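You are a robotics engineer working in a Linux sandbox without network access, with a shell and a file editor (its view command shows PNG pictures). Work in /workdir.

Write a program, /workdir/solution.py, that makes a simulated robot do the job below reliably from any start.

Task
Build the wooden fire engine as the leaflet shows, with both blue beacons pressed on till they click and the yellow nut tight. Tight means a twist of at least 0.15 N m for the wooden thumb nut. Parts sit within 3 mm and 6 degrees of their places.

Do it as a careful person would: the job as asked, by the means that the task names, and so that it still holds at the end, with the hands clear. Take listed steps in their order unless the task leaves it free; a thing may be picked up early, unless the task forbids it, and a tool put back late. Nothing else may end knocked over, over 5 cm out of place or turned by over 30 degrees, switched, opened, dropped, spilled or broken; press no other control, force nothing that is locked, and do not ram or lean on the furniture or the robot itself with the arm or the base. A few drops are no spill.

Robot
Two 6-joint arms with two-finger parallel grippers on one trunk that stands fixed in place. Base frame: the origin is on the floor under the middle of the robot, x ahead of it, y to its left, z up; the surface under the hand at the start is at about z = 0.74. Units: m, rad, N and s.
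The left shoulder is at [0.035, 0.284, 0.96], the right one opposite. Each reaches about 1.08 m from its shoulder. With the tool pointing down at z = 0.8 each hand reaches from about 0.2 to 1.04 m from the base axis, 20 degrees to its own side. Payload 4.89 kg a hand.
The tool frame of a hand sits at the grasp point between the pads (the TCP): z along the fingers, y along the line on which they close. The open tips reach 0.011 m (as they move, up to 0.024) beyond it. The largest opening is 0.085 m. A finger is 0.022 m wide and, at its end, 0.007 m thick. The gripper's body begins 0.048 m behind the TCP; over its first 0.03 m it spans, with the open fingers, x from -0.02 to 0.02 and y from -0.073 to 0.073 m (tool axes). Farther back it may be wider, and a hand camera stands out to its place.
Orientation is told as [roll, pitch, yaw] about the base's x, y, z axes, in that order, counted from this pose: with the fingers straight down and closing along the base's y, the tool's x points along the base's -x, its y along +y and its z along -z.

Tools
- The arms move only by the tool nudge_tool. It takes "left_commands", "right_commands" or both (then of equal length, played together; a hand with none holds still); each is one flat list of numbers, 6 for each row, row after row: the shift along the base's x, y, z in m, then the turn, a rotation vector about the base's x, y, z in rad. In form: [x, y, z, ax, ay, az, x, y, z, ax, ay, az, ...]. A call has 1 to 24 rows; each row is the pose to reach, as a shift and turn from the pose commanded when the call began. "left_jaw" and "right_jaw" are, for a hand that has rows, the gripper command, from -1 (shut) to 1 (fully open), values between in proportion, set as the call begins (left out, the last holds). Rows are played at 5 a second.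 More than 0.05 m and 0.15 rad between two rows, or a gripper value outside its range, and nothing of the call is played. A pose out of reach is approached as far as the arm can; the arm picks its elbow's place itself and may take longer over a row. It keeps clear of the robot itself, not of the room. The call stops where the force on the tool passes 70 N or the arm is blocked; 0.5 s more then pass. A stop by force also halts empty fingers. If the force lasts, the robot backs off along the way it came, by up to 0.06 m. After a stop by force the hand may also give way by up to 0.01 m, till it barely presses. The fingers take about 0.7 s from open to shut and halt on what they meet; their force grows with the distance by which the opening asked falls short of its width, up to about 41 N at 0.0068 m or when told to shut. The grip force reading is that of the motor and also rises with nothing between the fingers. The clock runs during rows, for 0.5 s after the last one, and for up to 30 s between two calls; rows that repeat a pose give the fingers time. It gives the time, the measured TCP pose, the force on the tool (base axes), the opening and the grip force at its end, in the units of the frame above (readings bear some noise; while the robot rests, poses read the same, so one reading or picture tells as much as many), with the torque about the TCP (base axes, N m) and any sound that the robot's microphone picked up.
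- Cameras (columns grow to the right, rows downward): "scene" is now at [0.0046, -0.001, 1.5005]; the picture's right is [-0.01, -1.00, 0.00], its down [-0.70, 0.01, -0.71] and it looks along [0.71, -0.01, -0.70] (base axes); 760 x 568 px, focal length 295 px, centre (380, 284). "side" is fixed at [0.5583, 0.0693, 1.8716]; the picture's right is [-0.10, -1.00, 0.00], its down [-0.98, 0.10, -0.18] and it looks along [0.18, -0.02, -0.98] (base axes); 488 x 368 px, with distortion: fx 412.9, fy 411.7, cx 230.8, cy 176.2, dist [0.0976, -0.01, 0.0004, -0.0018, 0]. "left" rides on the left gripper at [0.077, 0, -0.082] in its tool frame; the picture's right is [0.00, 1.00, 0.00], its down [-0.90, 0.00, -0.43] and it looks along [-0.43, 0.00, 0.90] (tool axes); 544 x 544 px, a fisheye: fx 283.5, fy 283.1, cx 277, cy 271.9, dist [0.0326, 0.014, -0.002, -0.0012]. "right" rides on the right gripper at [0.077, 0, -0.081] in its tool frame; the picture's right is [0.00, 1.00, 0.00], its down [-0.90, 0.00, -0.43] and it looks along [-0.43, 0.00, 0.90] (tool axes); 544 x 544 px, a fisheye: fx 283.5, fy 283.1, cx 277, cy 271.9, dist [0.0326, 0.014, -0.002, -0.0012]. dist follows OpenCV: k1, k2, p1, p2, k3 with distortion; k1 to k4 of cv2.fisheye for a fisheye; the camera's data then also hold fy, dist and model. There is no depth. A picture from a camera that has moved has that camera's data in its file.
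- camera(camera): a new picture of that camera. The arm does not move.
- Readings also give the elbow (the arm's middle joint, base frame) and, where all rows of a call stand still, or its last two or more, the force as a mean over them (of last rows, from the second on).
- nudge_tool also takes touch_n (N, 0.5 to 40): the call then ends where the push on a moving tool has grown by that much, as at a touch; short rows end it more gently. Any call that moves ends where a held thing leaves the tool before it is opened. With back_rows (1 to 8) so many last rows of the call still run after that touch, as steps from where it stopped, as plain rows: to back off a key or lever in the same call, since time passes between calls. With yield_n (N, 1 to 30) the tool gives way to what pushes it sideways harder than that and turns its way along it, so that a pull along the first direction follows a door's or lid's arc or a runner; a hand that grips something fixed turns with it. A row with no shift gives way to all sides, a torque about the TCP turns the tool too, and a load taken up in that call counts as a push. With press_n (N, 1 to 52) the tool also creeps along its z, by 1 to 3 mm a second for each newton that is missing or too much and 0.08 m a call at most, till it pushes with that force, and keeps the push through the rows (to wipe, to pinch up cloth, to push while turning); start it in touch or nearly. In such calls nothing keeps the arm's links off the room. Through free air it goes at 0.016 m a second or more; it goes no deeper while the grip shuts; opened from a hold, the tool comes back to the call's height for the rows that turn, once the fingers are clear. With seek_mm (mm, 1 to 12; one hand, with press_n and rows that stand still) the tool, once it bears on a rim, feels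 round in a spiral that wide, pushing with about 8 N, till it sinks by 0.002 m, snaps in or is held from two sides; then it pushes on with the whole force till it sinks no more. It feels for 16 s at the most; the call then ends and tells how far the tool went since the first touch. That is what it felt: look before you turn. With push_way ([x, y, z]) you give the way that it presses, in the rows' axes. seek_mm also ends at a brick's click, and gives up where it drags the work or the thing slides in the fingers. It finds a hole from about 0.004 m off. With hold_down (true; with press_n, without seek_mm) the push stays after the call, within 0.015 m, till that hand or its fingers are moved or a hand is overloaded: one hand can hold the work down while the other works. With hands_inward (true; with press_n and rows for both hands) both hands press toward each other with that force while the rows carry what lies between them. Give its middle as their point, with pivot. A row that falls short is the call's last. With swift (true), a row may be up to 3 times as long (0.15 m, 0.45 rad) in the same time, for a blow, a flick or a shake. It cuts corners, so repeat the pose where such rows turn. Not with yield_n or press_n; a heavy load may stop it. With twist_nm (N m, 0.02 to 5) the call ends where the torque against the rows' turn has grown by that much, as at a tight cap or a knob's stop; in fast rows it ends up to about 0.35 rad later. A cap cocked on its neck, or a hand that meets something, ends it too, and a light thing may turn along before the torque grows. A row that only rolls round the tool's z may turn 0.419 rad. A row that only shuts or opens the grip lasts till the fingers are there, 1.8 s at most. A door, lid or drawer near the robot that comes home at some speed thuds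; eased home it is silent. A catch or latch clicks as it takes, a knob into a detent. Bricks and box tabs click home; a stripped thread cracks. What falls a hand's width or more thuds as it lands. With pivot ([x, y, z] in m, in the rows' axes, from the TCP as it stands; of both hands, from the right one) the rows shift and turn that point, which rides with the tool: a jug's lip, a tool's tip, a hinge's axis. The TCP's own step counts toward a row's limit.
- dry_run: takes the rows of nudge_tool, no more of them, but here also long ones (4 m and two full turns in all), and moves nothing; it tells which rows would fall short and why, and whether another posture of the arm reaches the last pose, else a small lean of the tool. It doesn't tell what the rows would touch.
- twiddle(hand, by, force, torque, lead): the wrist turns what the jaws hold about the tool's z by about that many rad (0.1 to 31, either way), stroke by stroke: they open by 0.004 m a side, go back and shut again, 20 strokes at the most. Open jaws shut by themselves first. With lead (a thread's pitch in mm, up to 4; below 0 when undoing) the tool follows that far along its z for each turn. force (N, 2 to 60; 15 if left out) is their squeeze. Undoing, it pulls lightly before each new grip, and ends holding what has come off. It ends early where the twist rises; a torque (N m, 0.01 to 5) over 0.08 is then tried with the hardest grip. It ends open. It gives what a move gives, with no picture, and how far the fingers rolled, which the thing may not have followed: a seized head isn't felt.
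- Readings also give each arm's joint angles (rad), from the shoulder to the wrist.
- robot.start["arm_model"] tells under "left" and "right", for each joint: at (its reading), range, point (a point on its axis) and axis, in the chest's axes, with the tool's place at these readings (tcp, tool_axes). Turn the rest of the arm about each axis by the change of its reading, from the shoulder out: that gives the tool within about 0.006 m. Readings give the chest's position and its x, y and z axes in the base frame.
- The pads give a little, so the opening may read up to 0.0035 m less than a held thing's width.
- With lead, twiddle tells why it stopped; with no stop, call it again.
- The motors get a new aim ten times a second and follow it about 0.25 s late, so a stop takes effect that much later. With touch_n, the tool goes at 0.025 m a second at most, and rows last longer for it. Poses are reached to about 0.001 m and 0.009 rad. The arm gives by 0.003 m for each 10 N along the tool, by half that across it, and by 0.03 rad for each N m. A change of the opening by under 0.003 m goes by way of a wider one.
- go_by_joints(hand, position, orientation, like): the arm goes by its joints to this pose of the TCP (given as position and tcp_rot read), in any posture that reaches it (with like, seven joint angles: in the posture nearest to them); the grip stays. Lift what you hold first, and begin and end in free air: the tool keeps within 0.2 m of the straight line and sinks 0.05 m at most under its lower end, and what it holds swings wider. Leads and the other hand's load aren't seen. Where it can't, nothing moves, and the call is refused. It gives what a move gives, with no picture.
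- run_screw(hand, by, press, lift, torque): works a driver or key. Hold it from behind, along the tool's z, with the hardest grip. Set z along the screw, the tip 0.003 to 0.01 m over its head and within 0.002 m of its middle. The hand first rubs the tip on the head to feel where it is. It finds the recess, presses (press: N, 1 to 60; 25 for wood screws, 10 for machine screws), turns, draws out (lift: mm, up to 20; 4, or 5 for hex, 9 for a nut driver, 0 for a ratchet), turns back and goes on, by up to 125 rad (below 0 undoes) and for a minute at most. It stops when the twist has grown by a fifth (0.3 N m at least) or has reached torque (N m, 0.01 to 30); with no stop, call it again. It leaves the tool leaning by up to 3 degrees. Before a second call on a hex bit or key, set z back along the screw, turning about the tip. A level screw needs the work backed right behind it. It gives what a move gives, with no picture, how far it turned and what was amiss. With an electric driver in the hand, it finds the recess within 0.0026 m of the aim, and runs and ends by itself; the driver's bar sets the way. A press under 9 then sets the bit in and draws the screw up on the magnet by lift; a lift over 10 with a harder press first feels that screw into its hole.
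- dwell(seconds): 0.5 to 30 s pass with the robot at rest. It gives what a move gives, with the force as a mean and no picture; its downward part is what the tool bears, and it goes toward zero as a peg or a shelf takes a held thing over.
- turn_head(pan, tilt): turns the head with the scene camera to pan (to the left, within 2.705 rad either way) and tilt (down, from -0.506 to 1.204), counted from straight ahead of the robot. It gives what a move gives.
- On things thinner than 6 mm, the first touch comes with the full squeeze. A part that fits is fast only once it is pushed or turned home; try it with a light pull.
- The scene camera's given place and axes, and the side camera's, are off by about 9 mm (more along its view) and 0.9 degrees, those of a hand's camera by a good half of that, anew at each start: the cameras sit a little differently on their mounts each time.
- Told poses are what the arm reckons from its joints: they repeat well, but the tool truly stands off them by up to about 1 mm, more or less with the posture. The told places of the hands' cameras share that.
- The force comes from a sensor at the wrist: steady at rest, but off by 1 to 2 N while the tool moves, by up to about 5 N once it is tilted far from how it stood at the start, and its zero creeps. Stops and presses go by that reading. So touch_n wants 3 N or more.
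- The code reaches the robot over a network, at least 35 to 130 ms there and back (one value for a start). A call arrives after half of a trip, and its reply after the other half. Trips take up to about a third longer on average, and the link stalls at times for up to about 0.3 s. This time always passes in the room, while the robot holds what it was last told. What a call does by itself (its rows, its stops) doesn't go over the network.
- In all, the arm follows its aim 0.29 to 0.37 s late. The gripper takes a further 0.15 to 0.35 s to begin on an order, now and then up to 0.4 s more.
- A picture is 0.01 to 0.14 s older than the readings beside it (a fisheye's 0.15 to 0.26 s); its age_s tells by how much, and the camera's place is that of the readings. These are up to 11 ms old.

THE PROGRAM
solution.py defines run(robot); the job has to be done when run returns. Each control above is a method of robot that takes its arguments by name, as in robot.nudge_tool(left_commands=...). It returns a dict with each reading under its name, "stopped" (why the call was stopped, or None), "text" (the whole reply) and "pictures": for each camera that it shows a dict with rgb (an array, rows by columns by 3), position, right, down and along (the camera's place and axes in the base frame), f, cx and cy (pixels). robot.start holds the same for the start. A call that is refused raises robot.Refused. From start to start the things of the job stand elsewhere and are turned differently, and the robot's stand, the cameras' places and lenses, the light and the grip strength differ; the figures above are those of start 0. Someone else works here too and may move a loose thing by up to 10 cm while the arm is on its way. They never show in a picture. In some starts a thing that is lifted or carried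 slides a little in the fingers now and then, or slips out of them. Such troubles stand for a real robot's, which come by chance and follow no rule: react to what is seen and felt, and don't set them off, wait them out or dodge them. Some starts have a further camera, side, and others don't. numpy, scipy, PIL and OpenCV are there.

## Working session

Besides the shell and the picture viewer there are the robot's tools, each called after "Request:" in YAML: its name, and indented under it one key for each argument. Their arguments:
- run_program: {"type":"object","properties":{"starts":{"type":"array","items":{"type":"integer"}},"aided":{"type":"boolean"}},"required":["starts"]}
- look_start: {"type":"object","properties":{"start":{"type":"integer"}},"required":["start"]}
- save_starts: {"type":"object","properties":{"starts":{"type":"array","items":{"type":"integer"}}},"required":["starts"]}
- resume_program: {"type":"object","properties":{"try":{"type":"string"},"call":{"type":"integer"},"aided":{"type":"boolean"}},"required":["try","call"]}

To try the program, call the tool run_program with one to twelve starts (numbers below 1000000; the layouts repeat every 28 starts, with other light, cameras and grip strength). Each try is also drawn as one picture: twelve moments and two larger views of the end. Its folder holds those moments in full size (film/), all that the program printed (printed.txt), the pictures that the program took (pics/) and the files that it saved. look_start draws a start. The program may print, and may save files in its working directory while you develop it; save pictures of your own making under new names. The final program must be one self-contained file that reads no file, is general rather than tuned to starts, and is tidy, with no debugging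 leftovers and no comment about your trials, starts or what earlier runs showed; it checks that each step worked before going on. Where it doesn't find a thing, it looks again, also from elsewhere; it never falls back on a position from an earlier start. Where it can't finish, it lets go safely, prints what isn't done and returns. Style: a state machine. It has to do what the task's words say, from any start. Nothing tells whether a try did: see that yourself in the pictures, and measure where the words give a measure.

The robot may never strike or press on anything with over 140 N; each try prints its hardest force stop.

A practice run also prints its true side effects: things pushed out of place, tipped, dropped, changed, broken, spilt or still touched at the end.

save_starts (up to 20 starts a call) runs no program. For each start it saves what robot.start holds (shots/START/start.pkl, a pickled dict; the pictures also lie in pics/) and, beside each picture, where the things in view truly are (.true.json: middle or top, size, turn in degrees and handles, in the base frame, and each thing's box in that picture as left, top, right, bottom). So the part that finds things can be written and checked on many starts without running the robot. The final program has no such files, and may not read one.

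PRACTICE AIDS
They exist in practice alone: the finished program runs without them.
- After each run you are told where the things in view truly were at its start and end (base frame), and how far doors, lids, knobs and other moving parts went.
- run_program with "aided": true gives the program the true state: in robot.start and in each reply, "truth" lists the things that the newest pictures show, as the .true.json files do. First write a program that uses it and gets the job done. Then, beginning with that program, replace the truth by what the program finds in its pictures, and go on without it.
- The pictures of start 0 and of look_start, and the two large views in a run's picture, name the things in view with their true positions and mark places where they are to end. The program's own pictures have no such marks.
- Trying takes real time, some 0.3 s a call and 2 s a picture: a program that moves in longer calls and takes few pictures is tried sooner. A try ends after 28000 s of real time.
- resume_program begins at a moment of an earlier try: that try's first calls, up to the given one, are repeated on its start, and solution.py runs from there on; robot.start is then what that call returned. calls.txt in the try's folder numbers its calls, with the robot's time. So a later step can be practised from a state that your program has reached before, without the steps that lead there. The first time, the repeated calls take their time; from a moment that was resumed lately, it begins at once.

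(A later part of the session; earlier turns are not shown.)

Request:
run_program:
  starts: [142,145,149,151,153,154,155,156,157]
  aided: true

```text
start 142: the program ran to its end; ended at 994 s after 473 calls; force stops 0; side effects: none; picture: runs/021_start142/film.png
truly, at the start (base frame, m): fire engine chassis middle [0.865, -0.119, 0.808], turned -90.0 degrees; cab block middle [0.898, 0.098, 0.753], turned -48.0 degrees; cab wall middle [0.737, -0.057, 0.759], turned 167.0 degrees; cab roof middle [0.838, 0.249, 0.745], turned 93.0 degrees; firefighter figure middle [0.732, 0.099, 0.77], turned 45.0 degrees; firefighter figure middle [0.655, 0.003, 0.77], turned 18.0 degrees; water tank block middle [0.709, -0.181, 0.758], turned -58.0 degrees; locker block middle [0.978, -0.25, 0.758], turned 73.0 degrees; deck board middle [0.882, -0.391, 0.745], turned -123.0 degrees; ladder rest middle [0.653, 0.115, 0.747], turned -13.0 degrees; turntable ring middle [0.692, -0.263, 0.747], turned 94.0 degrees; toy ladder middle [0.969, -0.115, 0.746], turned 114.0 degrees; hose reel middle [0.69, -0.486, 0.753], turned -164.0 degrees; blue beacon middle [0.991, 0.211, 0.75], turned 29.0 degrees; blue beacon middle [0.976, 0.099, 0.75], turned 46.0 degrees; wooden thumb nut middle [0.795, 0.327, 0.748], turned -19.0 degrees
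truly, at the end (base frame, m): fire engine chassis middle [0.865, -0.119, 0.808], turned -90.0 degrees; cab block middle [0.866, -0.012, 0.789], turned -90.0 degrees; cab wall middle [0.866, -0.031, 0.821], turned 90.0 degrees; cab roof middle [0.866, -0.021, 0.845], turned -90.0 degrees; firefighter figure middle [0.732, 0.099, 0.77], turned 45.0 degrees; firefighter figure middle [0.866, 0.004, 0.806], turned 19.0 degrees; water tank block middle [0.865, -0.095, 0.794], turned -91.0 degrees; locker block middle [0.865, -0.162, 0.794], turned 90.0 degrees; deck board middle [0.865, -0.128, 0.817], turned -90.0 degrees; ladder rest middle [0.865, -0.076, 0.829], turned -90.0 degrees; turntable ring middle [0.865, -0.181, 0.829], turned 94.0 degrees; toy ladder middle [0.984, -0.108, 0.746], turned 112.0 degrees; hose reel middle [0.69, -0.486, 0.753], turned -164.0 degrees; blue beacon middle [0.881, -0.032, 0.862], turned 15.0 degrees; blue beacon middle [0.849, -0.032, 0.862], turned 76.0 degrees; wooden thumb nut middle [0.795, 0.327, 0.748], turned -19.0 degrees
step 12: no proper hold on the ladder
step 12: no hand gets at the ladder
step 12: no hand gets at the ladder
step 12: no hand gets at the ladder
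step 12: no hand gets at the ladder
step 12: no hand gets at the ladder
step 12: no hand gets at the ladder
step 12: no hand gets at the ladder
step 12: no hand gets at the ladder
Not in place: ladder, nut, hose reel, firefighter
1:0 2:0 3:-0 4:1 5:0 6:-0 7:1 8:2 9:0 10:0 11:0 >ladder VERDICT mm,tilt,yaw [523.2   0.   22. ] unseen 0 cpu 62

start 145: the program ran to its end; ended at 1533 s after 701 calls; force stops 0; side effects: none; picture: runs/021_start145/film.png
truly, at the start (base frame, m): fire engine chassis middle [0.865, -0.12, 0.808], turned -90.0 degrees; cab block middle [0.901, 0.107, 0.753], turned 28.0 degrees; cab wall middle [0.838, 0.238, 0.759], turned 74.0 degrees; cab roof middle [0.663, 0.154, 0.745], turned 22.0 degrees; firefighter figure middle [1.007, 0.194, 0.77], turned 100.0 degrees; firefighter figure middle [0.961, -0.226, 0.77], turned -160.0 degrees; water tank block middle [0.656, -0.116, 0.758], turned 8.0 degrees; locker block middle [0.737, -0.204, 0.758], turned 74.0 degrees; deck board middle [0.944, -0.389, 0.745], turned 5.0 degrees; ladder rest middle [1.039, 0.267, 0.747], turned -20.0 degrees; turntable ring middle [0.651, -0.32, 0.747], turned 169.0 degrees; toy ladder middle [0.769, -0.033, 0.746], turned 95.0 degrees; hose reel middle [0.744, -0.358, 0.753], turned 55.0 degrees; blue beacon middle [0.811, 0.14, 0.75], turned 23.0 degrees; blue beacon middle [0.785, 0.073, 0.75], turned -60.0 degrees; wooden thumb nut middle [0.756, 0.258, 0.748], turned -14.0 degrees
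truly, at the end (base frame, m): fire engine chassis middle [0.865, -0.119, 0.808], turned -90.0 degrees; cab block middle [0.865, -0.011, 0.789], turned -90.0 degrees; cab wall middle [0.865, -0.031, 0.821], turned 90.0 degrees; cab roof middle [0.865, -0.02, 0.845], turned -90.0 degrees; firefighter figure middle [0.864, 0.005, 0.806], turned 41.0 degrees; firefighter figure middle [0.961, -0.226, 0.77], turned -160.0 degrees; water tank block middle [0.865, -0.094, 0.794], turned -90.0 degrees; locker block middle [0.865, -0.162, 0.794], turned 90.0 degrees; deck board middle [0.865, -0.128, 0.817], turned 90.0 degrees; ladder rest middle [0.865, -0.077, 0.829], turned -90.0 degrees; turntable ring middle [0.865, -0.181, 0.829], turned 167.0 degrees; toy ladder middle [0.865, -0.128, 0.842], turned 90.0 degrees; hose reel middle [0.744, -0.358, 0.753], turned 55.0 degrees; blue beacon middle [0.849, -0.031, 0.862], turned 4.0 degrees; blue beacon middle [0.881, -0.031, 0.862], turned -16.0 degrees; wooden thumb nut middle [0.86, -0.177, 0.863], turned 33.0 degrees
step 5: no proper hold on the beacon
step 13: the nut slipped out of the fingers
step 13: the nut isn't on its seat
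step 13: the nut isn't to be seen
step 13: the nut isn't on its seat
step 13: the nut isn't to be seen
step 13: the nut isn't on its seat
step 13: the nut isn't to be seen
step 13: the nut isn't on its seat
step 13: the nut isn't to be seen
Not in place: nut, hose reel, firefighter
1:0 2:0 3:0 4:-0 5:0 6:1 7:0 8:1 9:1 10:-0 11:0 >ladder 12:1 slid[1 0 2][-1 -1  2]/179 slid[-2 -1  2][-2 -1  2]/179 13:9 missing['nut'] missing['nut'] missing['nut'] missing['nut'] missing['nut'] missing['nut'] missing['nut'] missing['nut'] VERDICT mm,tilt,yaw [188.1 144.    0. ] unseen 0 cpu 91

start 149: the program ran to its end; ended at 1115 s after 491 calls; force stops 0; side effects: none; picture: runs/021_start149/film.png
truly, at the start (base frame, m): fire engine chassis middle [0.865, 0.08, 0.808], turned -90.0 degrees; cab block middle [0.921, 0.405, 0.753], turned 171.0 degrees; cab wall middle [0.971, 0.275, 0.759], turned 123.0 degrees; cab roof middle [0.805, 0.417, 0.745], turned 76.0 degrees; firefighter figure middle [0.801, 0.339, 0.77], turned 171.0 degrees; firefighter figure middle [0.97, 0.155, 0.77], turned -125.0 degrees; water tank block middle [0.751, 0.162, 0.758], turned 170.0 degrees; locker block middle [0.804, -0.153, 0.758], turned -125.0 degrees; deck board middle [0.94, -0.29, 0.745], turned 158.0 degrees; ladder rest middle [0.897, 0.484, 0.747], turned -27.0 degrees; turntable ring middle [0.706, 0.052, 0.747], turned -4.0 degrees; toy ladder middle [0.953, -0.024, 0.746], turned -78.0 degrees; hose reel middle [0.706, -0.118, 0.753], turned -70.0 degrees; blue beacon middle [0.805, 0.266, 0.75], turned 34.0 degrees; blue beacon middle [0.719, 0.422, 0.75], turned 53.0 degrees; wooden thumb nut middle [0.719, 0.315, 0.748], turned 75.0 degrees
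truly, at the end (base frame, m): fire engine chassis middle [0.865, 0.08, 0.808], turned -90.0 degrees; cab block middle [0.866, 0.187, 0.789], turned -90.0 degrees; cab wall middle [0.865, 0.168, 0.821], turned 90.0 degrees; cab roof middle [0.865, 0.178, 0.845], turned -90.0 degrees; firefighter figure middle [0.865, 0.203, 0.806], turned 171.0 degrees; firefighter figure middle [0.97, 0.155, 0.77], turned -125.0 degrees; water tank block middle [0.865, 0.104, 0.794], turned -90.0 degrees; locker block middle [0.866, 0.037, 0.794], turned -90.0 degrees; deck board middle [0.865, 0.07, 0.817], turned -90.0 degrees; ladder rest middle [0.865, 0.123, 0.829], turned -90.0 degrees; turntable ring middle [0.865, 0.018, 0.829], turned -30.0 degrees; toy ladder middle [0.967, -0.021, 0.746], turned -75.0 degrees; hose reel middle [0.706, -0.118, 0.753], turned -70.0 degrees; blue beacon middle [0.849, 0.167, 0.862], turned 51.0 degrees; blue beacon middle [0.881, 0.167, 0.862], turned 56.0 degrees; wooden thumb nut middle [0.719, 0.315, 0.748], turned 75.0 degrees
step 11: the turntable ring slipped out of the fingers
step 11: the turntable ring isn't on its seat
step 12: no proper hold on the ladder
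step 12: no hand gets at the ladder
step 12: no hand gets at the ladder
step 12: no hand gets at the ladder
step 12: no hand gets at the ladder
step 12: no hand gets at the ladder
step 12: no hand gets at the ladder
step 12: no hand gets at the ladder
step 12: no hand gets at the ladder
Not in place: ladder, nut, hose reel, firefighter
1:0 2:0 3:-0 slid[ 0  1 -2][0 0 0]/2 4:0 5:0 6:0 7:0 8:-0 9:-0 10:-0 11:-0 >ladder VERDICT mm,tilt,yaw [347.4   0.   15. ] unseen 0 cpu 80

start 151: the program ran to its end; ended at 1885 s after 775 calls; force stops 0; side effects: none; picture: runs/021_start151/film.png
truly, at the start (base frame, m): fire engine chassis middle [0.888, -0.13, 0.808], turned -100.0 degrees; cab block middle [0.775, 0.166, 0.753], turned 170.0 degrees; cab wall middle [0.707, 0.264, 0.759], turned -85.0 degrees; cab roof middle [0.959, 0.218, 0.745], turned 170.0 degrees; firefighter figure middle [0.947, 0.386, 0.77], turned 149.0 degrees; firefighter figure middle [0.783, -0.212, 0.77], turned -122.0 degrees; water tank block middle [0.718, -0.409, 0.758], turned 109.0 degrees; locker block middle [0.832, -0.561, 0.758], turned -23.0 degrees; deck board middle [0.922, -0.404, 0.745], turned -66.0 degrees; ladder rest middle [0.648, 0.131, 0.747], turned 151.0 degrees; turntable ring middle [0.848, -0.065, 0.747], turned -100.0 degrees; toy ladder middle [0.657, -0.089, 0.746], turned -158.0 degrees; hose reel middle [0.743, -0.291, 0.753], turned 130.0 degrees; blue beacon middle [0.977, 0.017, 0.75], turned -115.0 degrees; blue beacon middle [0.71, 0.048, 0.75], turned 27.0 degrees; wooden thumb nut middle [0.88, 0.087, 0.748], turned -59.0 degrees
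truly, at the end (base frame, m): fire engine chassis middle [0.888, -0.13, 0.808], turned -99.0 degrees; cab block middle [0.905, -0.024, 0.789], turned -100.0 degrees; cab wall middle [0.902, -0.044, 0.821], turned -99.0 degrees; cab roof middle [0.904, -0.033, 0.845], turned -100.0 degrees; firefighter figure middle [0.866, -0.262, 0.792], turned 169.0 degrees; firefighter figure middle [0.908, -0.009, 0.806], turned -116.0 degrees; water tank block middle [0.892, -0.106, 0.794], turned 81.0 degrees; locker block middle [0.88, -0.172, 0.794], turned 81.0 degrees; deck board middle [0.887, -0.14, 0.817], turned -100.0 degrees; ladder rest middle [0.895, -0.088, 0.829], turned 80.0 degrees; turntable ring middle [0.878, -0.191, 0.829], turned -77.0 degrees; toy ladder middle [0.886, -0.139, 0.842], turned 80.0 degrees; hose reel middle [0.872, -0.228, 0.789], turned 136.0 degrees; blue beacon middle [0.887, -0.041, 0.862], turned -110.0 degrees; blue beacon middle [0.918, -0.046, 0.862], turned 32.0 degrees; wooden thumb nut middle [0.878, -0.19, 0.856], turned -61.0 degrees
step 13: the nut isn't where it was
The fire engine is built.
>block 1:0 2:0 3:0 >roof 4:0 slid[ 1 -1  0][ 1 -1  0]/3 slid[0 1 0][0 1 0]/3 5:0 >beacon 6:0 7:0 8:-0 9:1 10:0 >ring 11:-0 12:0 13:6 T-0.01 T-0.01 T0.02 T0.02 T0.02 T-0.02 T0.02 T0.30 14:1 >firefighter 15:15 slid[ 0  0 -2][ 0  0 -2]/2 15:1 VERDICT mm,tilt,yaw [2.1 0.  1. ] unseen 0 cpu 222

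start 153: the program ran to its end; ended at 1635 s after 713 calls; force stops 0; side effects: none; picture: runs/021_start153/film.png
truly, at the start (base frame, m): fire engine chassis middle [0.865, -0.02, 0.808], turned -90.0 degrees; cab block middle [0.715, 0.401, 0.753], turned 104.0 degrees; cab wall middle [0.865, 0.211, 0.759], turned 28.0 degrees; cab roof middle [0.703, 0.287, 0.745], turned -63.0 degrees; firefighter figure middle [0.912, 0.285, 0.77], turned -14.0 degrees; firefighter figure middle [0.783, -0.201, 0.77], turned -27.0 degrees; water tank block middle [0.664, -0.286, 0.758], turned -87.0 degrees; locker block middle [0.758, -0.335, 0.758], turned -70.0 degrees; deck board middle [0.943, -0.092, 0.745], turned -92.0 degrees; ladder rest middle [0.681, 0.011, 0.747], turned 128.0 degrees; turntable ring middle [0.721, 0.163, 0.747], turned -79.0 degrees; toy ladder middle [0.77, -0.017, 0.746], turned -95.0 degrees; hose reel middle [0.684, -0.165, 0.753], turned 33.0 degrees; blue beacon middle [0.809, 0.091, 0.75], turned 33.0 degrees; blue beacon middle [0.783, 0.155, 0.75], turned -33.0 degrees; wooden thumb nut middle [0.946, 0.038, 0.748], turned -128.0 degrees
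truly, at the end (base frame, m): fire engine chassis middle [0.872, -0.014, 0.808], turned -93.0 degrees; cab block middle [0.878, 0.093, 0.789], turned -94.0 degrees; cab wall middle [0.877, 0.072, 0.821], turned 87.0 degrees; cab roof middle [0.877, 0.083, 0.845], turned -93.0 degrees; firefighter figure middle [0.879, 0.109, 0.806], turned -17.0 degrees; firefighter figure middle [0.863, -0.149, 0.792], turned -76.0 degrees; water tank block middle [0.874, 0.01, 0.794], turned -93.0 degrees; locker block middle [0.869, -0.058, 0.794], turned -94.0 degrees; deck board middle [0.871, -0.024, 0.817], turned -93.0 degrees; ladder rest middle [0.874, 0.027, 0.829], turned 87.0 degrees; turntable ring middle [0.868, -0.077, 0.829], turned -102.0 degrees; toy ladder middle [0.871, -0.023, 0.842], turned -93.0 degrees; hose reel middle [0.866, -0.114, 0.789], turned 19.0 degrees; blue beacon middle [0.861, 0.074, 0.862], turned 14.0 degrees; blue beacon middle [0.893, 0.072, 0.862], turned -23.0 degrees; wooden thumb nut middle [0.868, -0.076, 0.856], turned -178.0 degrees
step 13: the nut doesn't come tight
The fire engine is built.
1:0 2:-1 >nut slid[ 0  0 -5][ 1  0 -1]/1 3:0 4:-0 5:0 6:0 7:0 >board 8:0 9:0 10:0 11:-0 >ladder 12:0 13:7 T0.04 T-0.00 T-0.01 T-0.03 T0.01 T0.03 T0.02 T0.23 T0.26 14:2 15:-0 VERDICT mm,tilt,yaw [2.4 0.  1. ] unseen 0 cpu 166

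start 154: the program ran to its end; ended at 1670 s after 740 calls; force stops 0; side effects: none; picture: runs/021_start154/film.png
truly, at the start (base frame, m): fire engine chassis middle [0.872, -0.14, 0.808], turned -99.0 degrees; cab block middle [0.954, 0.09, 0.753], turned 69.0 degrees; cab wall middle [1.031, 0.217, 0.759], turned -8.0 degrees; cab roof middle [0.894, 0.267, 0.745], turned 68.0 degrees; firefighter figure middle [0.786, 0.251, 0.77], turned -130.0 degrees; firefighter figure middle [0.713, -0.033, 0.77], turned -180.0 degrees; water tank block middle [0.711, -0.261, 0.758], turned 6.0 degrees; locker block middle [0.87, -0.459, 0.758], turned -28.0 degrees; deck board middle [1.014, -0.367, 0.745], turned -149.0 degrees; ladder rest middle [0.831, -0.308, 0.747], turned -67.0 degrees; turntable ring middle [1.003, -0.044, 0.747], turned 4.0 degrees; toy ladder middle [0.847, 0.111, 0.746], turned 87.0 degrees; hose reel middle [0.701, -0.44, 0.753], turned 111.0 degrees; blue beacon middle [0.731, -0.192, 0.75], turned 45.0 degrees; blue beacon middle [0.75, 0.047, 0.75], turned 90.0 degrees; wooden thumb nut middle [0.886, 0.389, 0.748], turned -82.0 degrees
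truly, at the end (base frame, m): fire engine chassis middle [0.872, -0.137, 0.808], turned -100.0 degrees; cab block middle [0.89, -0.031, 0.789], turned -100.0 degrees; cab wall middle [0.886, -0.051, 0.821], turned -100.0 degrees; cab roof middle [0.888, -0.04, 0.845], turned -100.0 degrees; firefighter figure middle [0.893, -0.016, 0.806], turned -125.0 degrees; firefighter figure middle [0.849, -0.27, 0.792], turned 171.0 degrees; water tank block middle [0.876, -0.113, 0.794], turned -99.0 degrees; locker block middle [0.864, -0.18, 0.794], turned 80.0 degrees; deck board middle [0.87, -0.146, 0.817], turned -99.0 degrees; ladder rest middle [0.879, -0.095, 0.829], turned -100.0 degrees; turntable ring middle [0.861, -0.198, 0.829], turned 2.0 degrees; toy ladder middle [0.87, -0.146, 0.842], turned 80.0 degrees; hose reel middle [0.855, -0.234, 0.789], turned 115.0 degrees; blue beacon middle [0.871, -0.048, 0.862], turned 64.0 degrees; blue beacon middle [0.902, -0.053, 0.862], turned 97.0 degrees; wooden thumb nut middle [0.861, -0.197, 0.856], turned -60.0 degrees
step 1: the cab block slipped out of the fingers
step 3: the cab wall slipped out of the fingers
The fire engine is built.
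>block >block 1:0 2:0 >wall >wall slid[ 1  0 -4][1 0 0]/1 3:0 4:0 5:0 6:0 7:0 8:1 9:1 >rest 10:0 >ring 11:-0 slid[ 0 -1 -4][ 0 -1 -2]/1 12:1 13:7 T-0.03 T-0.01 T0.02 T-0.02 T0.00 T0.02 T0.03 T0.23 14:0 15:0 VERDICT mm,tilt,yaw [1.8 0.  1. ] unseen 0 cpu 125

start 155: the program ran to its end; ended at 727 s after 308 calls; force stops 0; side effects: none; picture: runs/021_start155/film.png
truly, at the start (base frame, m): fire engine chassis middle [0.865, 0.03, 0.808], turned -90.0 degrees; cab block middle [0.633, 0.272, 0.753], turned 80.0 degrees; cab wall middle [0.762, 0.382, 0.759], turned 152.0 degrees; cab roof middle [0.974, 0.219, 0.745], turned 17.0 degrees; firefighter figure middle [0.731, 0.22, 0.77], turned 36.0 degrees; firefighter figure middle [0.788, -0.243, 0.77], turned -53.0 degrees; water tank block middle [0.67, 0.091, 0.758], turned -108.0 degrees; locker block middle [0.872, -0.255, 0.758], turned -31.0 degrees; deck board middle [0.968, -0.15, 0.745], turned 92.0 degrees; ladder rest middle [0.86, 0.252, 0.747], turned 155.0 degrees; turntable ring middle [0.978, -0.389, 0.747], turned -109.0 degrees; toy ladder middle [0.778, -0.058, 0.746], turned -87.0 degrees; hose reel middle [0.665, -0.212, 0.753], turned 54.0 degrees; blue beacon middle [0.835, 0.398, 0.75], turned -50.0 degrees; blue beacon middle [1.068, 0.342, 0.75], turned -99.0 degrees; wooden thumb nut middle [0.691, 0.17, 0.748], turned 164.0 degrees
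truly, at the end (base frame, m): fire engine chassis middle [0.865, 0.028, 0.808], turned -90.0 degrees; cab block middle [0.865, 0.135, 0.789], turned -90.0 degrees; cab wall middle [0.866, 0.116, 0.821], turned 90.0 degrees; cab roof middle [0.866, 0.126, 0.845], turned -90.0 degrees; firefighter figure middle [0.864, 0.151, 0.806], turned 35.0 degrees; firefighter figure middle [0.788, -0.243, 0.77], turned -53.0 degrees; water tank block middle [0.67, 0.091, 0.758], turned -108.0 degrees; locker block middle [0.872, -0.255, 0.758], turned -31.0 degrees; deck board middle [0.968, -0.15, 0.745], turned 92.0 degrees; ladder rest middle [0.86, 0.252, 0.747], turned 155.0 degrees; turntable ring middle [0.978, -0.389, 0.747], turned -109.0 degrees; toy ladder middle [0.778, -0.058, 0.746], turned -87.0 degrees; hose reel middle [0.665, -0.212, 0.753], turned 54.0 degrees; blue beacon middle [0.881, 0.115, 0.862], turned -56.0 degrees; blue beacon middle [1.099, 0.298, 0.749], turned -144.0 degrees; wooden thumb nut middle [0.691, 0.17, 0.748], turned 164.0 degrees
step 2: the nut isn't where it was
step 3: the cab wall slipped out of the fingers
step 3: the cab wall slipped out of the fingers
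step 6: the beacon slipped out of the fingers
step 6: no hand gets at the beacon
step 6: no hand gets at the beacon
step 6: no hand gets at the beacon
step 6: no hand gets at the beacon
step 6: no hand gets at the beacon
step 6: no hand gets at the beacon
step 6: no hand gets at the beacon
step 6: no hand gets at the beacon
Not in place: beacon, water tank, locker, deck board, ladder rest, turntable ring, ladder, nut, hose reel, firefighter
1:1 2:0 3:0 slid[ 0 -2 -2][ 0 -2  2]/3 slid[ 0 -2  1][ 0 -2  1]/2 4:-2 5:0 VERDICT mm,tilt,yaw [382.3   0.   65. ] unseen 0 cpu 75

start 156: the program ran to its end; ended at 1467 s after 688 calls; force stops 0; side effects: none; picture: runs/021_start156/film.png
truly, at the start (base frame, m): fire engine chassis middle [0.865, 0.03, 0.808], turned -90.0 degrees; cab block middle [0.954, 0.373, 0.753], turned 97.0 degrees; cab wall middle [0.885, 0.23, 0.759], turned 53.0 degrees; cab roof middle [0.986, 0.018, 0.745], turned 107.0 degrees; firefighter figure middle [0.791, 0.237, 0.77], turned 143.0 degrees; firefighter figure middle [0.951, -0.349, 0.77], turned 65.0 degrees; water tank block middle [0.663, -0.258, 0.758], turned 154.0 degrees; locker block middle [0.682, -0.135, 0.758], turned 121.0 degrees; deck board middle [0.885, -0.252, 0.745], turned -18.0 degrees; ladder rest middle [0.719, 0.259, 0.747], turned 180.0 degrees; turntable ring middle [0.719, -0.387, 0.747], turned 1.0 degrees; toy ladder middle [0.702, 0.15, 0.746], turned -146.0 degrees; hose reel middle [0.955, -0.151, 0.753], turned -104.0 degrees; blue beacon middle [0.741, 0.374, 0.75], turned 130.0 degrees; blue beacon middle [0.967, 0.24, 0.75], turned 74.0 degrees; wooden thumb nut middle [0.779, 0.299, 0.748], turned -83.0 degrees
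truly, at the end (base frame, m): fire engine chassis middle [0.866, 0.032, 0.808], turned -89.0 degrees; cab block middle [0.864, 0.14, 0.789], turned -89.0 degrees; cab wall middle [0.865, 0.12, 0.821], turned 92.0 degrees; cab roof middle [0.864, 0.131, 0.845], turned -89.0 degrees; firefighter figure middle [0.864, 0.155, 0.806], turned 144.0 degrees; firefighter figure middle [0.869, -0.102, 0.792], turned 96.0 degrees; water tank block middle [0.865, 0.057, 0.794], turned 91.0 degrees; locker block middle [0.867, -0.012, 0.794], turned 91.0 degrees; deck board middle [0.866, 0.023, 0.817], turned 91.0 degrees; ladder rest middle [0.865, 0.074, 0.829], turned -89.0 degrees; turntable ring middle [0.868, -0.029, 0.829], turned 2.0 degrees; toy ladder middle [0.866, 0.022, 0.842], turned -89.0 degrees; hose reel middle [0.868, -0.068, 0.789], turned -67.0 degrees; blue beacon middle [0.88, 0.12, 0.862], turned 130.0 degrees; blue beacon middle [0.848, 0.119, 0.862], turned 74.0 degrees; wooden thumb nut middle [0.867, -0.029, 0.856], turned -55.0 degrees
step 13: the nut doesn't come tight
The fire engine is built.
1:0 2:-0 3:-0 >roof 4:0 5:-0 6:0 7:0 8:0 9:0 10:-0 11:0 12:0 13:7 T0.01 T0.00 T-0.00 T0.02 T-0.00 T0.01 T-0.00 T0.20 T0.26 14:1 15:0 VERDICT mm,tilt,yaw [1.6 0.  1. ] unseen 0 cpu 63

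start 157: the program ran to its end; ended at 1474 s after 668 calls; force stops 0; side effects: none; picture: runs/021_start157/film.png
truly, at the start (base frame, m): fire engine chassis middle [0.829, 0.035, 0.808], turned -96.0 degrees; cab block middle [0.883, 0.306, 0.753], turned 105.0 degrees; cab wall middle [0.889, 0.539, 0.759], turned 122.0 degrees; cab roof middle [1.009, 0.479, 0.745], turned 146.0 degrees; firefighter figure middle [0.797, 0.32, 0.77], turned 148.0 degrees; firefighter figure middle [0.946, 0.116, 0.77], turned 26.0 degrees; water tank block middle [0.953, -0.288, 0.758], turned 163.0 degrees; locker block middle [0.833, -0.27, 0.758], turned -46.0 degrees; deck board middle [0.934, -0.001, 0.745], turned 82.0 degrees; ladder rest middle [0.675, 0.223, 0.747], turned 152.0 degrees; turntable ring middle [0.65, 0.051, 0.747], turned -79.0 degrees; toy ladder middle [0.752, -0.081, 0.746], turned -101.0 degrees; hose reel middle [0.68, -0.216, 0.753], turned -79.0 degrees; blue beacon middle [0.912, 0.189, 0.75], turned -96.0 degrees; blue beacon middle [0.679, 0.436, 0.75], turned -7.0 degrees; wooden thumb nut middle [0.959, 0.247, 0.748], turned 35.0 degrees
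truly, at the end (base frame, m): fire engine chassis middle [0.832, 0.037, 0.808], turned -94.0 degrees; cab block middle [0.839, 0.145, 0.789], turned -94.0 degrees; cab wall middle [0.838, 0.124, 0.821], turned 86.0 degrees; cab roof middle [0.839, 0.135, 0.845], turned -94.0 degrees; firefighter figure middle [0.84, 0.16, 0.806], turned 144.0 degrees; firefighter figure middle [0.823, -0.097, 0.792], turned -23.0 degrees; water tank block middle [0.833, 0.062, 0.794], turned -94.0 degrees; locker block middle [0.829, -0.006, 0.794], turned -93.0 degrees; deck board middle [0.831, 0.028, 0.817], turned 86.0 degrees; ladder rest middle [0.835, 0.08, 0.829], turned 85.0 degrees; turntable ring middle [0.827, -0.024, 0.829], turned -81.0 degrees; toy ladder middle [0.831, 0.028, 0.842], turned -94.0 degrees; hose reel middle [0.825, -0.062, 0.789], turned -82.0 degrees; blue beacon middle [0.822, 0.125, 0.862], turned -175.0 degrees; blue beacon middle [0.854, 0.123, 0.862], turned -12.0 degrees; wooden thumb nut middle [0.828, -0.024, 0.856], turned 64.0 degrees
The fire engine is built.
1:-0 2:-0 3:0 4:-0 5:-0 6:0 7:0 8:1 9:0 10:0 11:0 12:0 13:6 T0.01 T0.04 T-0.00 T0.01 T0.04 T0.01 T0.01 T0.24 14:-0 15:-0 VERDICT mm,tilt,yaw [1.5 0.  1. ] unseen 0 cpu 89
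```

```bash
cd /workdir; ./lg 021_start145 13 | head -75 | cut -c1-220; echo; ./lg 021_start145 5 | head -24 | cut -c1-220
```

```text
== CHOOSE step 13
JOB nut right seat cost 0.6 lean/cant [20. 0.] tool [0. 5.01 28.51] open 0.044 slide [0. 0. 0.] goal [0.86 -0.18 0.85]
== APPROACH step 13
#455 972.5 r rows24 {'right_jaw': 0.035} [0.8028 0.0821 0.9298] [-0.12 -0.194 1.182] F [0.4 -0.6 0.6] w 0.0441 0.0 
#456 978.0 r rows24 {'right_jaw': 0.035} [0.7516 0.2568 0.8439] [-0.002 0.351 -2.867] F [0.6 -0.6 0.1] w 0.0441 0.1 
#457 979.6 r rows4 {'right_jaw': 0.035} [0.7516 0.257 0.8086] [0.0 0.349 -2.861] M [0.54 -0.66 0.17] w 0.0441 0.0 
#458 camera right
 track nut [0.8 0.75] [-1.06 -0.23 0.28 0.01 -0. 2.62]
== GRASP step 13
#459 981.1 r rows3 [0.7507 0.2573 0.7997] [0.0 0.349 -2.861] M [0.62 -1.47 0.28] w 0.0441 0.1 
#460 984.4 r rows13 {'touch_n': 4} [0.7506 0.2572 0.7686] [0.0 0.349 -2.861] M [0.38 -1.11 0.32] w 0.0441 0.1 
#461 986.9 r rows5 {'right_jaw': -1.0} [0.7506 0.2572 0.7688] [0.0 0.349 -2.861] M [0.48 -1.07 0.43] w 0.0277 22.1 
#462 988.2 r rows3 [0.7506 0.257 0.7931] [-0.001 0.351 -2.852] F [0.8 -1.3 -0.3] w 0.0277 21.7 
== CARRY step 13
#463 993.6 r rows24 [0.7208 0.0914 0.8355] [-0.239 -0.216 1.413] F [0.6 -0.6 0.1] w 0.0 17.7 stopped in row 23 (right hand): the held thing left the tool; the commanded 
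== RECOVER step 13
#464 995.5 r rows6 {'right_jaw': 0.035} [0.72 0.0924 0.8655] [-0.245 -0.218 1.419] M [-0.03 -0.95 -0.64] w 0.0445 0.2 
SETBACK the nut slipped out of the fingers
== SEARCH step 13
#465 1000.7 r rows22 [0.4997 -0.4993 1.0802] [0.0 0.0 0.0] M [-0.12 -1.41 0.56] w 0.0445 0.0 
#466 1006.3 l rows24 [0.6953 0.152 0.952] [-0.002 0.002 -2.672] F [-0.2 0.0 0.3] w 0.046 0.0 
#467 1008.5 l rows7 [0.7293 0.0908 0.9301] [0.0 -0.004 3.14] M [0.04 -0.27 0.5] w 0.046 0.1 
#468 camera left
#469 1012.9 l rows18 [0.7212 0.0999 0.9303] [0.002 0.0 -1.573] M [0.24 -0.47 0.39] w 0.046 0.1 
#470 camera left
#471 1017.4 l rows18 [0.7126 0.0912 0.93] [0.0 -0.002 -0.003] M [0.18 -0.1 0.25] w 0.046 0.0 
#472 camera left
#473 1021.9 l rows18 [0.7203 0.0823 0.9302] [0.002 0.0 1.573] M [-0.1 0.16 0.38] w 0.046 0.1 
#474 camera left
 track engine after 12 steps [0.84 0.79] [1.38 -1.58 0.7 0.83 -0.98 2.53]
missing [] [('engine after 12 steps' array([865.74 -123.98 740.59]) -90) ('leaflet' array([1042.94 -125.  740. ]) 5) ('carton' array([1189.94 347.  740. ]) 178) ('hose reel' array([743.89 -357.05 739.95]) 0) ('firefighte
== CHOOSE step 13
JOB nut right seat cost 0.3 lean/cant [5. -0.] tool [0. 1.06 27.07] open 0.044 slide [0. 0. 0.] goal [0.87 -0.18 0.85]
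== APPROACH step 13
#475 1027.8 l rows18 [0.5003 0.5004 1.0806] [-0.001 0.0 0.002] M [-0.41 -0.2 0.29] w 0.046 0.0 
#476 1033.6 r rows24 {'right_jaw': 0.035} [0.6931 0.115 0.8257] [-0.002 0.085 0.417] F [0.5 -0.9 1.3] w 0.0445 0.1 
#477 1035.0 r rows3 {'right_jaw': 0.035} [0.693 0.1147 0.8079] [-0.002 0.084 0.425] M [0.25 -0.61 0.98] w 0.0445 0.0 
#478 camera right
 track nut [0.82 0.77] [-0.35 0.89 0.23 0.02 -0.04 6.22]
== GRASP step 13
#479 1036.5 r rows3 [0.6922 0.1159 0.7978] [0.003 0.091 0.426] M [0.56 -0.54 1.07] w 0.0445 0.0 
#480 1039.8 r rows13 {'touch_n': 4} [0.6919 0.1161 0.7666] [-0.002 0.084 0.426] M [0.49 -1.02 1.01] w 0.0445 0.1 
#481 1042.2 r rows5 {'right_jaw': -1.0} [0.6919 0.1161 0.7666] [-0.002 0.084 0.426] M [0.25 -0.49 0.84] w 0.0277 22.3 
#482 1043.5 r rows3 [0.6917 0.1158 0.7916] [0.003 0.093 0.426] F [0.2 -1.3 0.3] w 0.0277 22.1 
== CARRY step 13
#483 1048.0 r rows18 [0.8871 -0.1816 0.9069] [-0.002 0.083 0.003] M [0.24 -0.87 1.33] w 0.0277 21.4 
== ALIGN step 13
#484 camera right
 in hand [0.52 0.04 0.03 0.01 0.02 0.2 0.21] [-1.75 0.17 -0.18 0.01 0.3 -0.01]
 truly [0.7 -0.4 1.7] -> [-1.1 -0.5 1.7] tilt 179 0.1
 track engine after 12 steps [0.73 0.68] [-0.76 2.11 -0.03 -0.91 -0.16 -1.75]
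 guides [-0.46 0.19 -0.01] z 0.6 [39] 0.54
#485 1051.6 r rows6 {'touch_n': 6} [0.8626 -0.1793 0.8908] [0.0 0.084 -0.005] M [0.06 -0.76 1.22] w 0.0277 21.7 
#486 camera right
 in hand [0.72 0.71 0.26 0.01 0.01 0.02 0.15] [-0.33 0. -0.04 -0.01 0.16 -0. ]
 truly [-1.5 -0.9 1.8] -> [-1.9 -0.9 1.8] tilt 179 0.0
 guides [-0.46 0.19 -0.01] z 0.6 [39 0] 0.54
#487 1053.1 r rows3 [0.8625 -0.1791 0.889] [0.0 0.084 0.003] M [0.15 -1.45 0.94] w 0.0277 21.9 
 entry error [0.59 -0.37 0.09 -0.01 -0.47 -4.25]
#488 1054.5 r rows3 [0.8638 -0.1792 0.8889] [0.0 0.084 -0.005] M [-0.21 -0.45 0.73] w 0.0277 22.0 
 entry error [-0.71 -0.27 0.19 -0.01 -0.47 3.75]
#489 1055.8 r rows3 [0.8631 -0.1794 0.8888] [0.0 0.082 0.003] M [0.28 -0.86 0.79] w 0.0277 21.3 
 entry error [-0.01 -0.07 0.29 -0.01 1.53 -4.25]
== LOWER step 13
#490 1057.6 r rows5 [0.8631 -0.1794 0.8887] [0.0 0.082 0.003] M [0.42 -0.79 0.92] w 0.0277 21.9 
#491 1059.3 r rows5 [0.8632 -0.1794 0.888] [0.0 0.082 0.003] M [0.51 -0.97 1.28] w 0.0277 22.2 
 h 13.4 [-0.07 0.05 0. ] 0.01
#492 1061.0 r rows5 [0.863 -0.1792 0.8868] [0.0 0.082 0.003] M [0.33 -0.46 1.54] w 0.0277 21.9 
 h 12.2 [-0.02 -0.04 0. ] 0.01
#493 1062.8 r rows5 [0.8632 -0.1793 0.8859] [0.0 0.082 0.003] M [-0.17 -0.39 1.36] w 0.0277 21.7 
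 h 11.3 [-0.01 0.07 0. ] 0.02
#494 1064.5 r rows5 [0.8631 -0.1792 0.885] [0.0 0.082 0.003] M [0.22 -1.05 0.65] w 0.0277 21.5 
 h 10.4 [-0.08 -0.03 -0.68] 0.01
#495 1066.3 r rows5 [0.8629 -0.1793 0.8838] [0.0 0.082 0.003] M [0.6 -1.01 1.15] w 0.0277 21.8 
 h 9.2 [-0.11 -0.06 -0.16] 0.02

== CHOOSE step 5
JOB beacon right seat cost 0.4 lean/cant [10. 0.] tool [0. 2.43 28.27] open 0.034 slide [0. 0. 0.] goal [0.88 -0.03 0.85]
== APPROACH step 5
#167 368.9 r rows15 {'right_jaw': -0.2} [0.8098 0.138 0.8143] [-0.003 0.175 -2.353] M [0.57 0.12 -0.1] w 0.0346 0.0 
#168 camera right
 track nut [0.82 0.77] [-0.62 1.04 -0.04 0.01 -0.01 8.85]
 track beacon [0.77 0.72] [-0.34 0.71 -0.01 -0.01 -0.01 0. ]
== GRASP step 5
#169 370.4 r rows3 [0.81 0.1386 0.8041] [-0.003 0.175 -2.36] M [0.48 -0.44 0.11] w 0.0346 0.0 
#170 374.0 r rows14 {'touch_n': 4} [0.809 0.1384 0.7683] [0.002 0.176 -2.355] M [0.18 -0.6 0.27] w 0.0346 0.0 
#171 376.3 r rows5 {'right_jaw': -1.0} [0.809 0.1384 0.7684] [0.002 0.176 -2.355] M [0.35 -0.43 0.22] w 0.0 15.9 
#172 378.7 r rows5 {'right_jaw': -0.2} [0.809 0.1384 0.7684] [0.002 0.176 -2.355] M [-0.02 -0.23 0.06] w 0.0338 0.1 
#173 380.6 r rows6 [0.8087 0.1384 0.8044] [0.002 0.176 -2.355] M [0.46 -0.5 -0.52] w 0.0338 0.0 
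SETBACK no proper hold on the beacon
== SEARCH step 5
#174 386.2 r rows24 [0.4992 -0.4991 1.08] [0.0 -0.005 -0.002] F [0.2 -0.3 0.5] w 0.0338 0.2 
#175 387.5 r rows3 [0.5005 -0.5 1.0802] [-0.002 0.005 -0.002] M [0.47 -0.08 0.2] w 0.0338 0.0 
#176 393.1 l rows24 [0.7725 0.1933 0.9522] [-0.009 -0.003 -2.677] F [-0.1 0.0 0.2] w 0.0642 0.0 
#177 395.3 l rows7 [0.8196 0.1402 0.9301] [0.009 -0.003 3.14] M [0.13 -0.18 0.22] w 0.0642 0.0 
#178 camera left
#179 399.7 l rows18 [0.81 0.1496 0.93] [0.0 0.002 -1.574] M [0.45 -0.35 0.15] w 0.0642 0.0 
#180 camera left
#181 404.1 l rows18 [0.8023 0.1404 0.9305] [0.0 0.002 0.002] M [0.64 -0.35 -0.04] w 0.0642 0.0 
#182 camera left
```

```bash
cd /workdir; ./lg 021_start142 12 | head -22 | cut -c1-220; echo; ./lg 021_start149 12 | head -22 | cut -c1-220; echo; ./lg 021_start155 6 | head -40 | cut -c1-300
```

```text
== CHOOSE step 12
JOB ladder right spot cost 3.3 lean/cant [4.91 -10.01] tool [39.42 -3.55 29.54] open 0.054 slide [0. 0. 0.] goal [0.72 -0.06 0.74]
== APPROACH step 12
#392 778.5 r rows16 {'right_jaw': 0.271} [0.9806 -0.1517 0.8067] [-0.176 0.082 1.969] M [-0.43 -0.44 -0.02] w 0.0537 0.0 
#393 camera right
 track ladder [0.75 0.7 ] [-0.22 -0.42 0.25 0.13 0.16 -1.5 ]
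== GRASP step 12
#394 779.9 r rows3 [0.9806 -0.1519 0.7964] [-0.173 0.091 1.969] M [-0.47 -0.9 0.06] w 0.0537 0.0 
#395 782.7 r rows11 {'touch_n': 4} [0.9808 -0.1518 0.7698] [-0.176 0.082 1.969] M [-0.24 -1.27 -0.23] w 0.0537 0.1 
#396 785.4 r rows5 {'right_jaw': -1.0} [0.982 -0.1513 0.7768] [-0.181 0.087 1.969] M [-1.03 -1.35 7.62] w 0.0 22.6 
#397 788.2 r rows5 {'right_jaw': 0.271} [0.9817 -0.1513 0.7764] [-0.181 0.085 1.969] M [-0.58 -0.36 0.26] w 0.0544 0.1 
#398 789.9 r rows5 [0.98 -0.1512 0.7902] [-0.171 0.089 1.97] M [-0.25 -0.93 -0.46] w 0.0544 0.0 
SETBACK no proper hold on the ladder
== SEARCH step 12
#399 795.5 r rows24 [0.9262 -0.1187 0.9296] [0.117 -0.281 -0.414] F [-0.7 -1.4 -0.6] w 0.0544 0.0 
#400 798.7 r rows13 [0.8992 -0.1012 0.9296] [0.346 0.002 -1.562] M [-0.73 -1.79 -0.19] w 0.0544 0.2 
#401 camera right
#402 803.0 r rows18 [0.8826 -0.1149 0.9298] [0.001 -0.353 -0.002] M [-0.69 -1.39 -0.85] w 0.0544 0.0 
#403 camera right
#404 807.4 r rows18 [0.8988 -0.127 0.9294] [-0.351 0.002 1.573] M [-0.89 -1.12 -0.71] w 0.0544 0.1 
#405 camera right
#406 811.7 r rows18 [0.9105 -0.1139 0.9306] [0.004 0.347 3.138] M [-0.82 -1.53 -0.77] w 0.0544 0.0 

== CHOOSE step 12
JOB ladder right spot cost 3.3 lean/cant [24.59 10. ] tool [-32.09 3.79 31.13] open 0.054 slide [0. 0. 0.] goal [0.9 -0.22 0.74]
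== APPROACH step 12
#409 883.3 l rows20 [0.4997 0.5001 1.0803] [0.005 0.005 -0.002] M [-0.88 0.75 -0.75] w 0.0468 0.1 
#410 889.6 r rows24 {'right_jaw': 0.271} [0.9561 -0.057 0.8245] [0.194 0.426 -1.278] F [0.2 3.2 -1.5] w 0.0539 0.1 
#411 890.9 r rows3 {'right_jaw': 0.271} [0.956 -0.0571 0.8072] [0.185 0.434 -1.288] M [0.73 2.88 -1.3] w 0.0539 0.2 
#412 camera right
 track engine after 11 steps [0.75 0.7 ] [0.02 -0.36 -0.69 0.69 -0.57 -1.57]
 track ladder [0.86 0.81] [-0.56 0.44 0.62 -0.01 0.02 2.85]
== GRASP step 12
#413 892.8 r rows3 [0.9559 -0.0558 0.7983] [0.195 0.428 -1.274] M [0.79 2.91 -1.16] w 0.0539 0.0 
#414 895.9 r rows12 {'touch_n': 4} [0.9556 -0.0568 0.7719] [0.195 0.428 -1.274] M [0.63 3.13 -1.05] w 0.0539 0.0 
#415 897.5 r rows5 {'right_jaw': -1.0} [0.9557 -0.0572 0.772] [0.195 0.428 -1.272] M [0.25 2.87 -0.06] w 0.0065 29.9 stopped in row 3 (right hand): the held thing left the tool; the commanded 
#416 899.9 r rows5 {'right_jaw': 0.271} [0.9555 -0.0574 0.7709] [0.194 0.426 -1.272] M [0.51 3.01 -0.77] w 0.0539 0.0 
#417 901.7 r rows5 [0.9568 -0.0556 0.7981] [0.196 0.428 -1.281] M [0.55 3.22 -1.45] w 0.0539 0.1 
SETBACK no proper hold on the ladder
== SEARCH step 12
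#418 904.9 r rows12 [0.8832 -0.0118 0.9302] [0.346 0.005 -1.569] M [-1.03 0.98 -0.36] w 0.0539 0.1 
#419 camera right
#420 909.4 r rows18 [0.869 -0.0249 0.9304] [0.002 -0.349 0.002] M [-1.22 1.39 -0.21] w 0.0539 0.1 
#421 camera right
#422 914.0 r rows18 [0.8837 -0.0368 0.9299] [-0.351 -0.005 1.573] M [-1.29 1.28 -0.11] w 0.0539 0.1 

== CHOOSE step 6
JOB beacon left seat cost 1.1 lean/cant [30. 0.] tool [0. 6.68 28.95] open 0.034 slide [0. 0. 0.] goal [0.85 0.12 0.85]
== APPROACH step 6
#239 542.4 l rows24 {'left_jaw': -0.2} [0.975 0.2346 0.9356] [-0.136 -0.295 0.398] F [-0.8 -1.0 -1.3] w 0.0335 0.0 
#240 547.8 l rows24 {'left_jaw': -0.2} [1.0625 0.3434 0.8834] [-0.002 0.518 2.88] F [0.1 -0.6 0.1] w 0.0335 0.1 
#241 549.7 l rows6 {'left_jaw': -0.2} [1.0622 0.3435 0.8146] [-0.007 0.527 2.878] M [-0.44 -0.71 -0.92] w 0.0335 0.0 
#242 camera left
 track beacon [0.75 0.69] [-1.22 0.05 0.01 0.02 0.01 0. ]
== GRASP step 6
#243 551.2 l rows3 [1.0613 0.3434 0.8052] [0.007 0.522 2.885] M [0.02 -1.15 -0.96] w 0.0335 0.0 
#244 554.9 l rows15 {'touch_n': 4} [1.0612 0.3435 0.7691] [-0.007 0.527 2.878] M [-0.25 -1.37 -1.07] w 0.0335 0.0 
#245 557.2 l rows5 {'left_jaw': -1.0} [1.0612 0.3435 0.7691] [-0.007 0.527 2.878] M [-0.55 -1.25 -1.29] w 0.0179 40.8 
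#246 558.5 l rows3 [1.0613 0.3432 0.7939] [0.007 0.523 2.876] F [-0.2 -2.2 -1.3] w 0.0179 40.7 
== CARRY step 6
#247 563.5 l rows24 [0.9781 0.2614 0.8748] [-0.422 -0.298 0.901] F [-0.8 -1.1 -2.0] w 0.0 32.7 stopped in row 21 (left hand): the held thing left the tool; the commanded 
== RECOVER step 6
#248 565.4 l rows6 {'left_jaw': -0.2} [0.9781 0.2612 0.9047] [-0.424 -0.299 0.901] M [-0.2 -1.17 -1.1] w 0.0339 0.1 
SETBACK the beacon slipped out of the fingers
== SEARCH step 6
#249 570.9 l rows24 [0.9294 0.2679 0.9446] [0.375 0.064 -1.749] F [-0.2 -0.1 -0.8] w 0.0339 0.2 
#250 573.2 l rows8 [0.9173 0.27 0.9299] [0.253 0.246 -2.325] M [-0.71 -0.28 -0.76] w 0.0339 0.0 
#251 camera left
#252 577.6 l rows18 [0.8986 0.2705 0.9296] [0.255 -0.243 -0.82] M [-0.93 -0.7 -1.15] w 0.0339 0.0 
#253 camera left
#254 582.0 l rows18 [0.8985 0.2518 0.9294] [-0.257 -0.245 0.82] M [-0.81 -1.44 -0.98] w 0.0339 0.0 
#255 camera left
#256 586.5 l rows18 [0.9176 0.253 0.9305] [-0.246 0.241 2.327] M [-0.49 -1.08 -0.86] w 0.0339 0.0 
#257 camera left
 track ladder rest [0.84 0.78] [-1.07 0.34 -0.02 -0.04 -0. -3.94]
 track engine after 5 steps [0.78 0.73] [-0.37 0.37 0.07 0.94 -0.07 7.97]
missing [] [('engine after 5 steps' array([864.25 23.24 740.1 ]) -90) ('leaflet' array([1046.31 8.  740. ]) 2) ('carton' array([1188.31 498.  740. ]) 177) ('deck board' array([966.89 -150.8  739.48]) 92) ('water tank' array([669.57 91.13 739.8 ]) 72) ('ladder' array([777.2  -59.02 739.6 ]) 93) ('lad
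== CHOOSE step 6
SETBACK no hand gets at the beacon
== SEARCH step 6
#258 594.3 l rows24 [0.9952 0.2929 0.9305] [0.129 -0.316 -0.4] F [-0.6 -1.3 -0.5] w 0.0339 0.0 
#259 597.6 l rows13 [1.0303 0.3113 0.9305] [0.351 -0.003 -1.571] M [-0.53 -0.93 -0.87] w 0.0339 0.1 
#260 camera left
#261 602.0 l rows18 [1.0144 0.298 0.931] [-0.002 -0.351 0.0] M [-0.18 -0.98 -0.78] w 0.0339 0.1 
#262 camera left
#263 606.5 l rows18 [1.0296 0.2854 0.9299] [-0.351 0.0 1.565] M [-0.86 -0.44 -0.88] w 0.0339 0.1 
```

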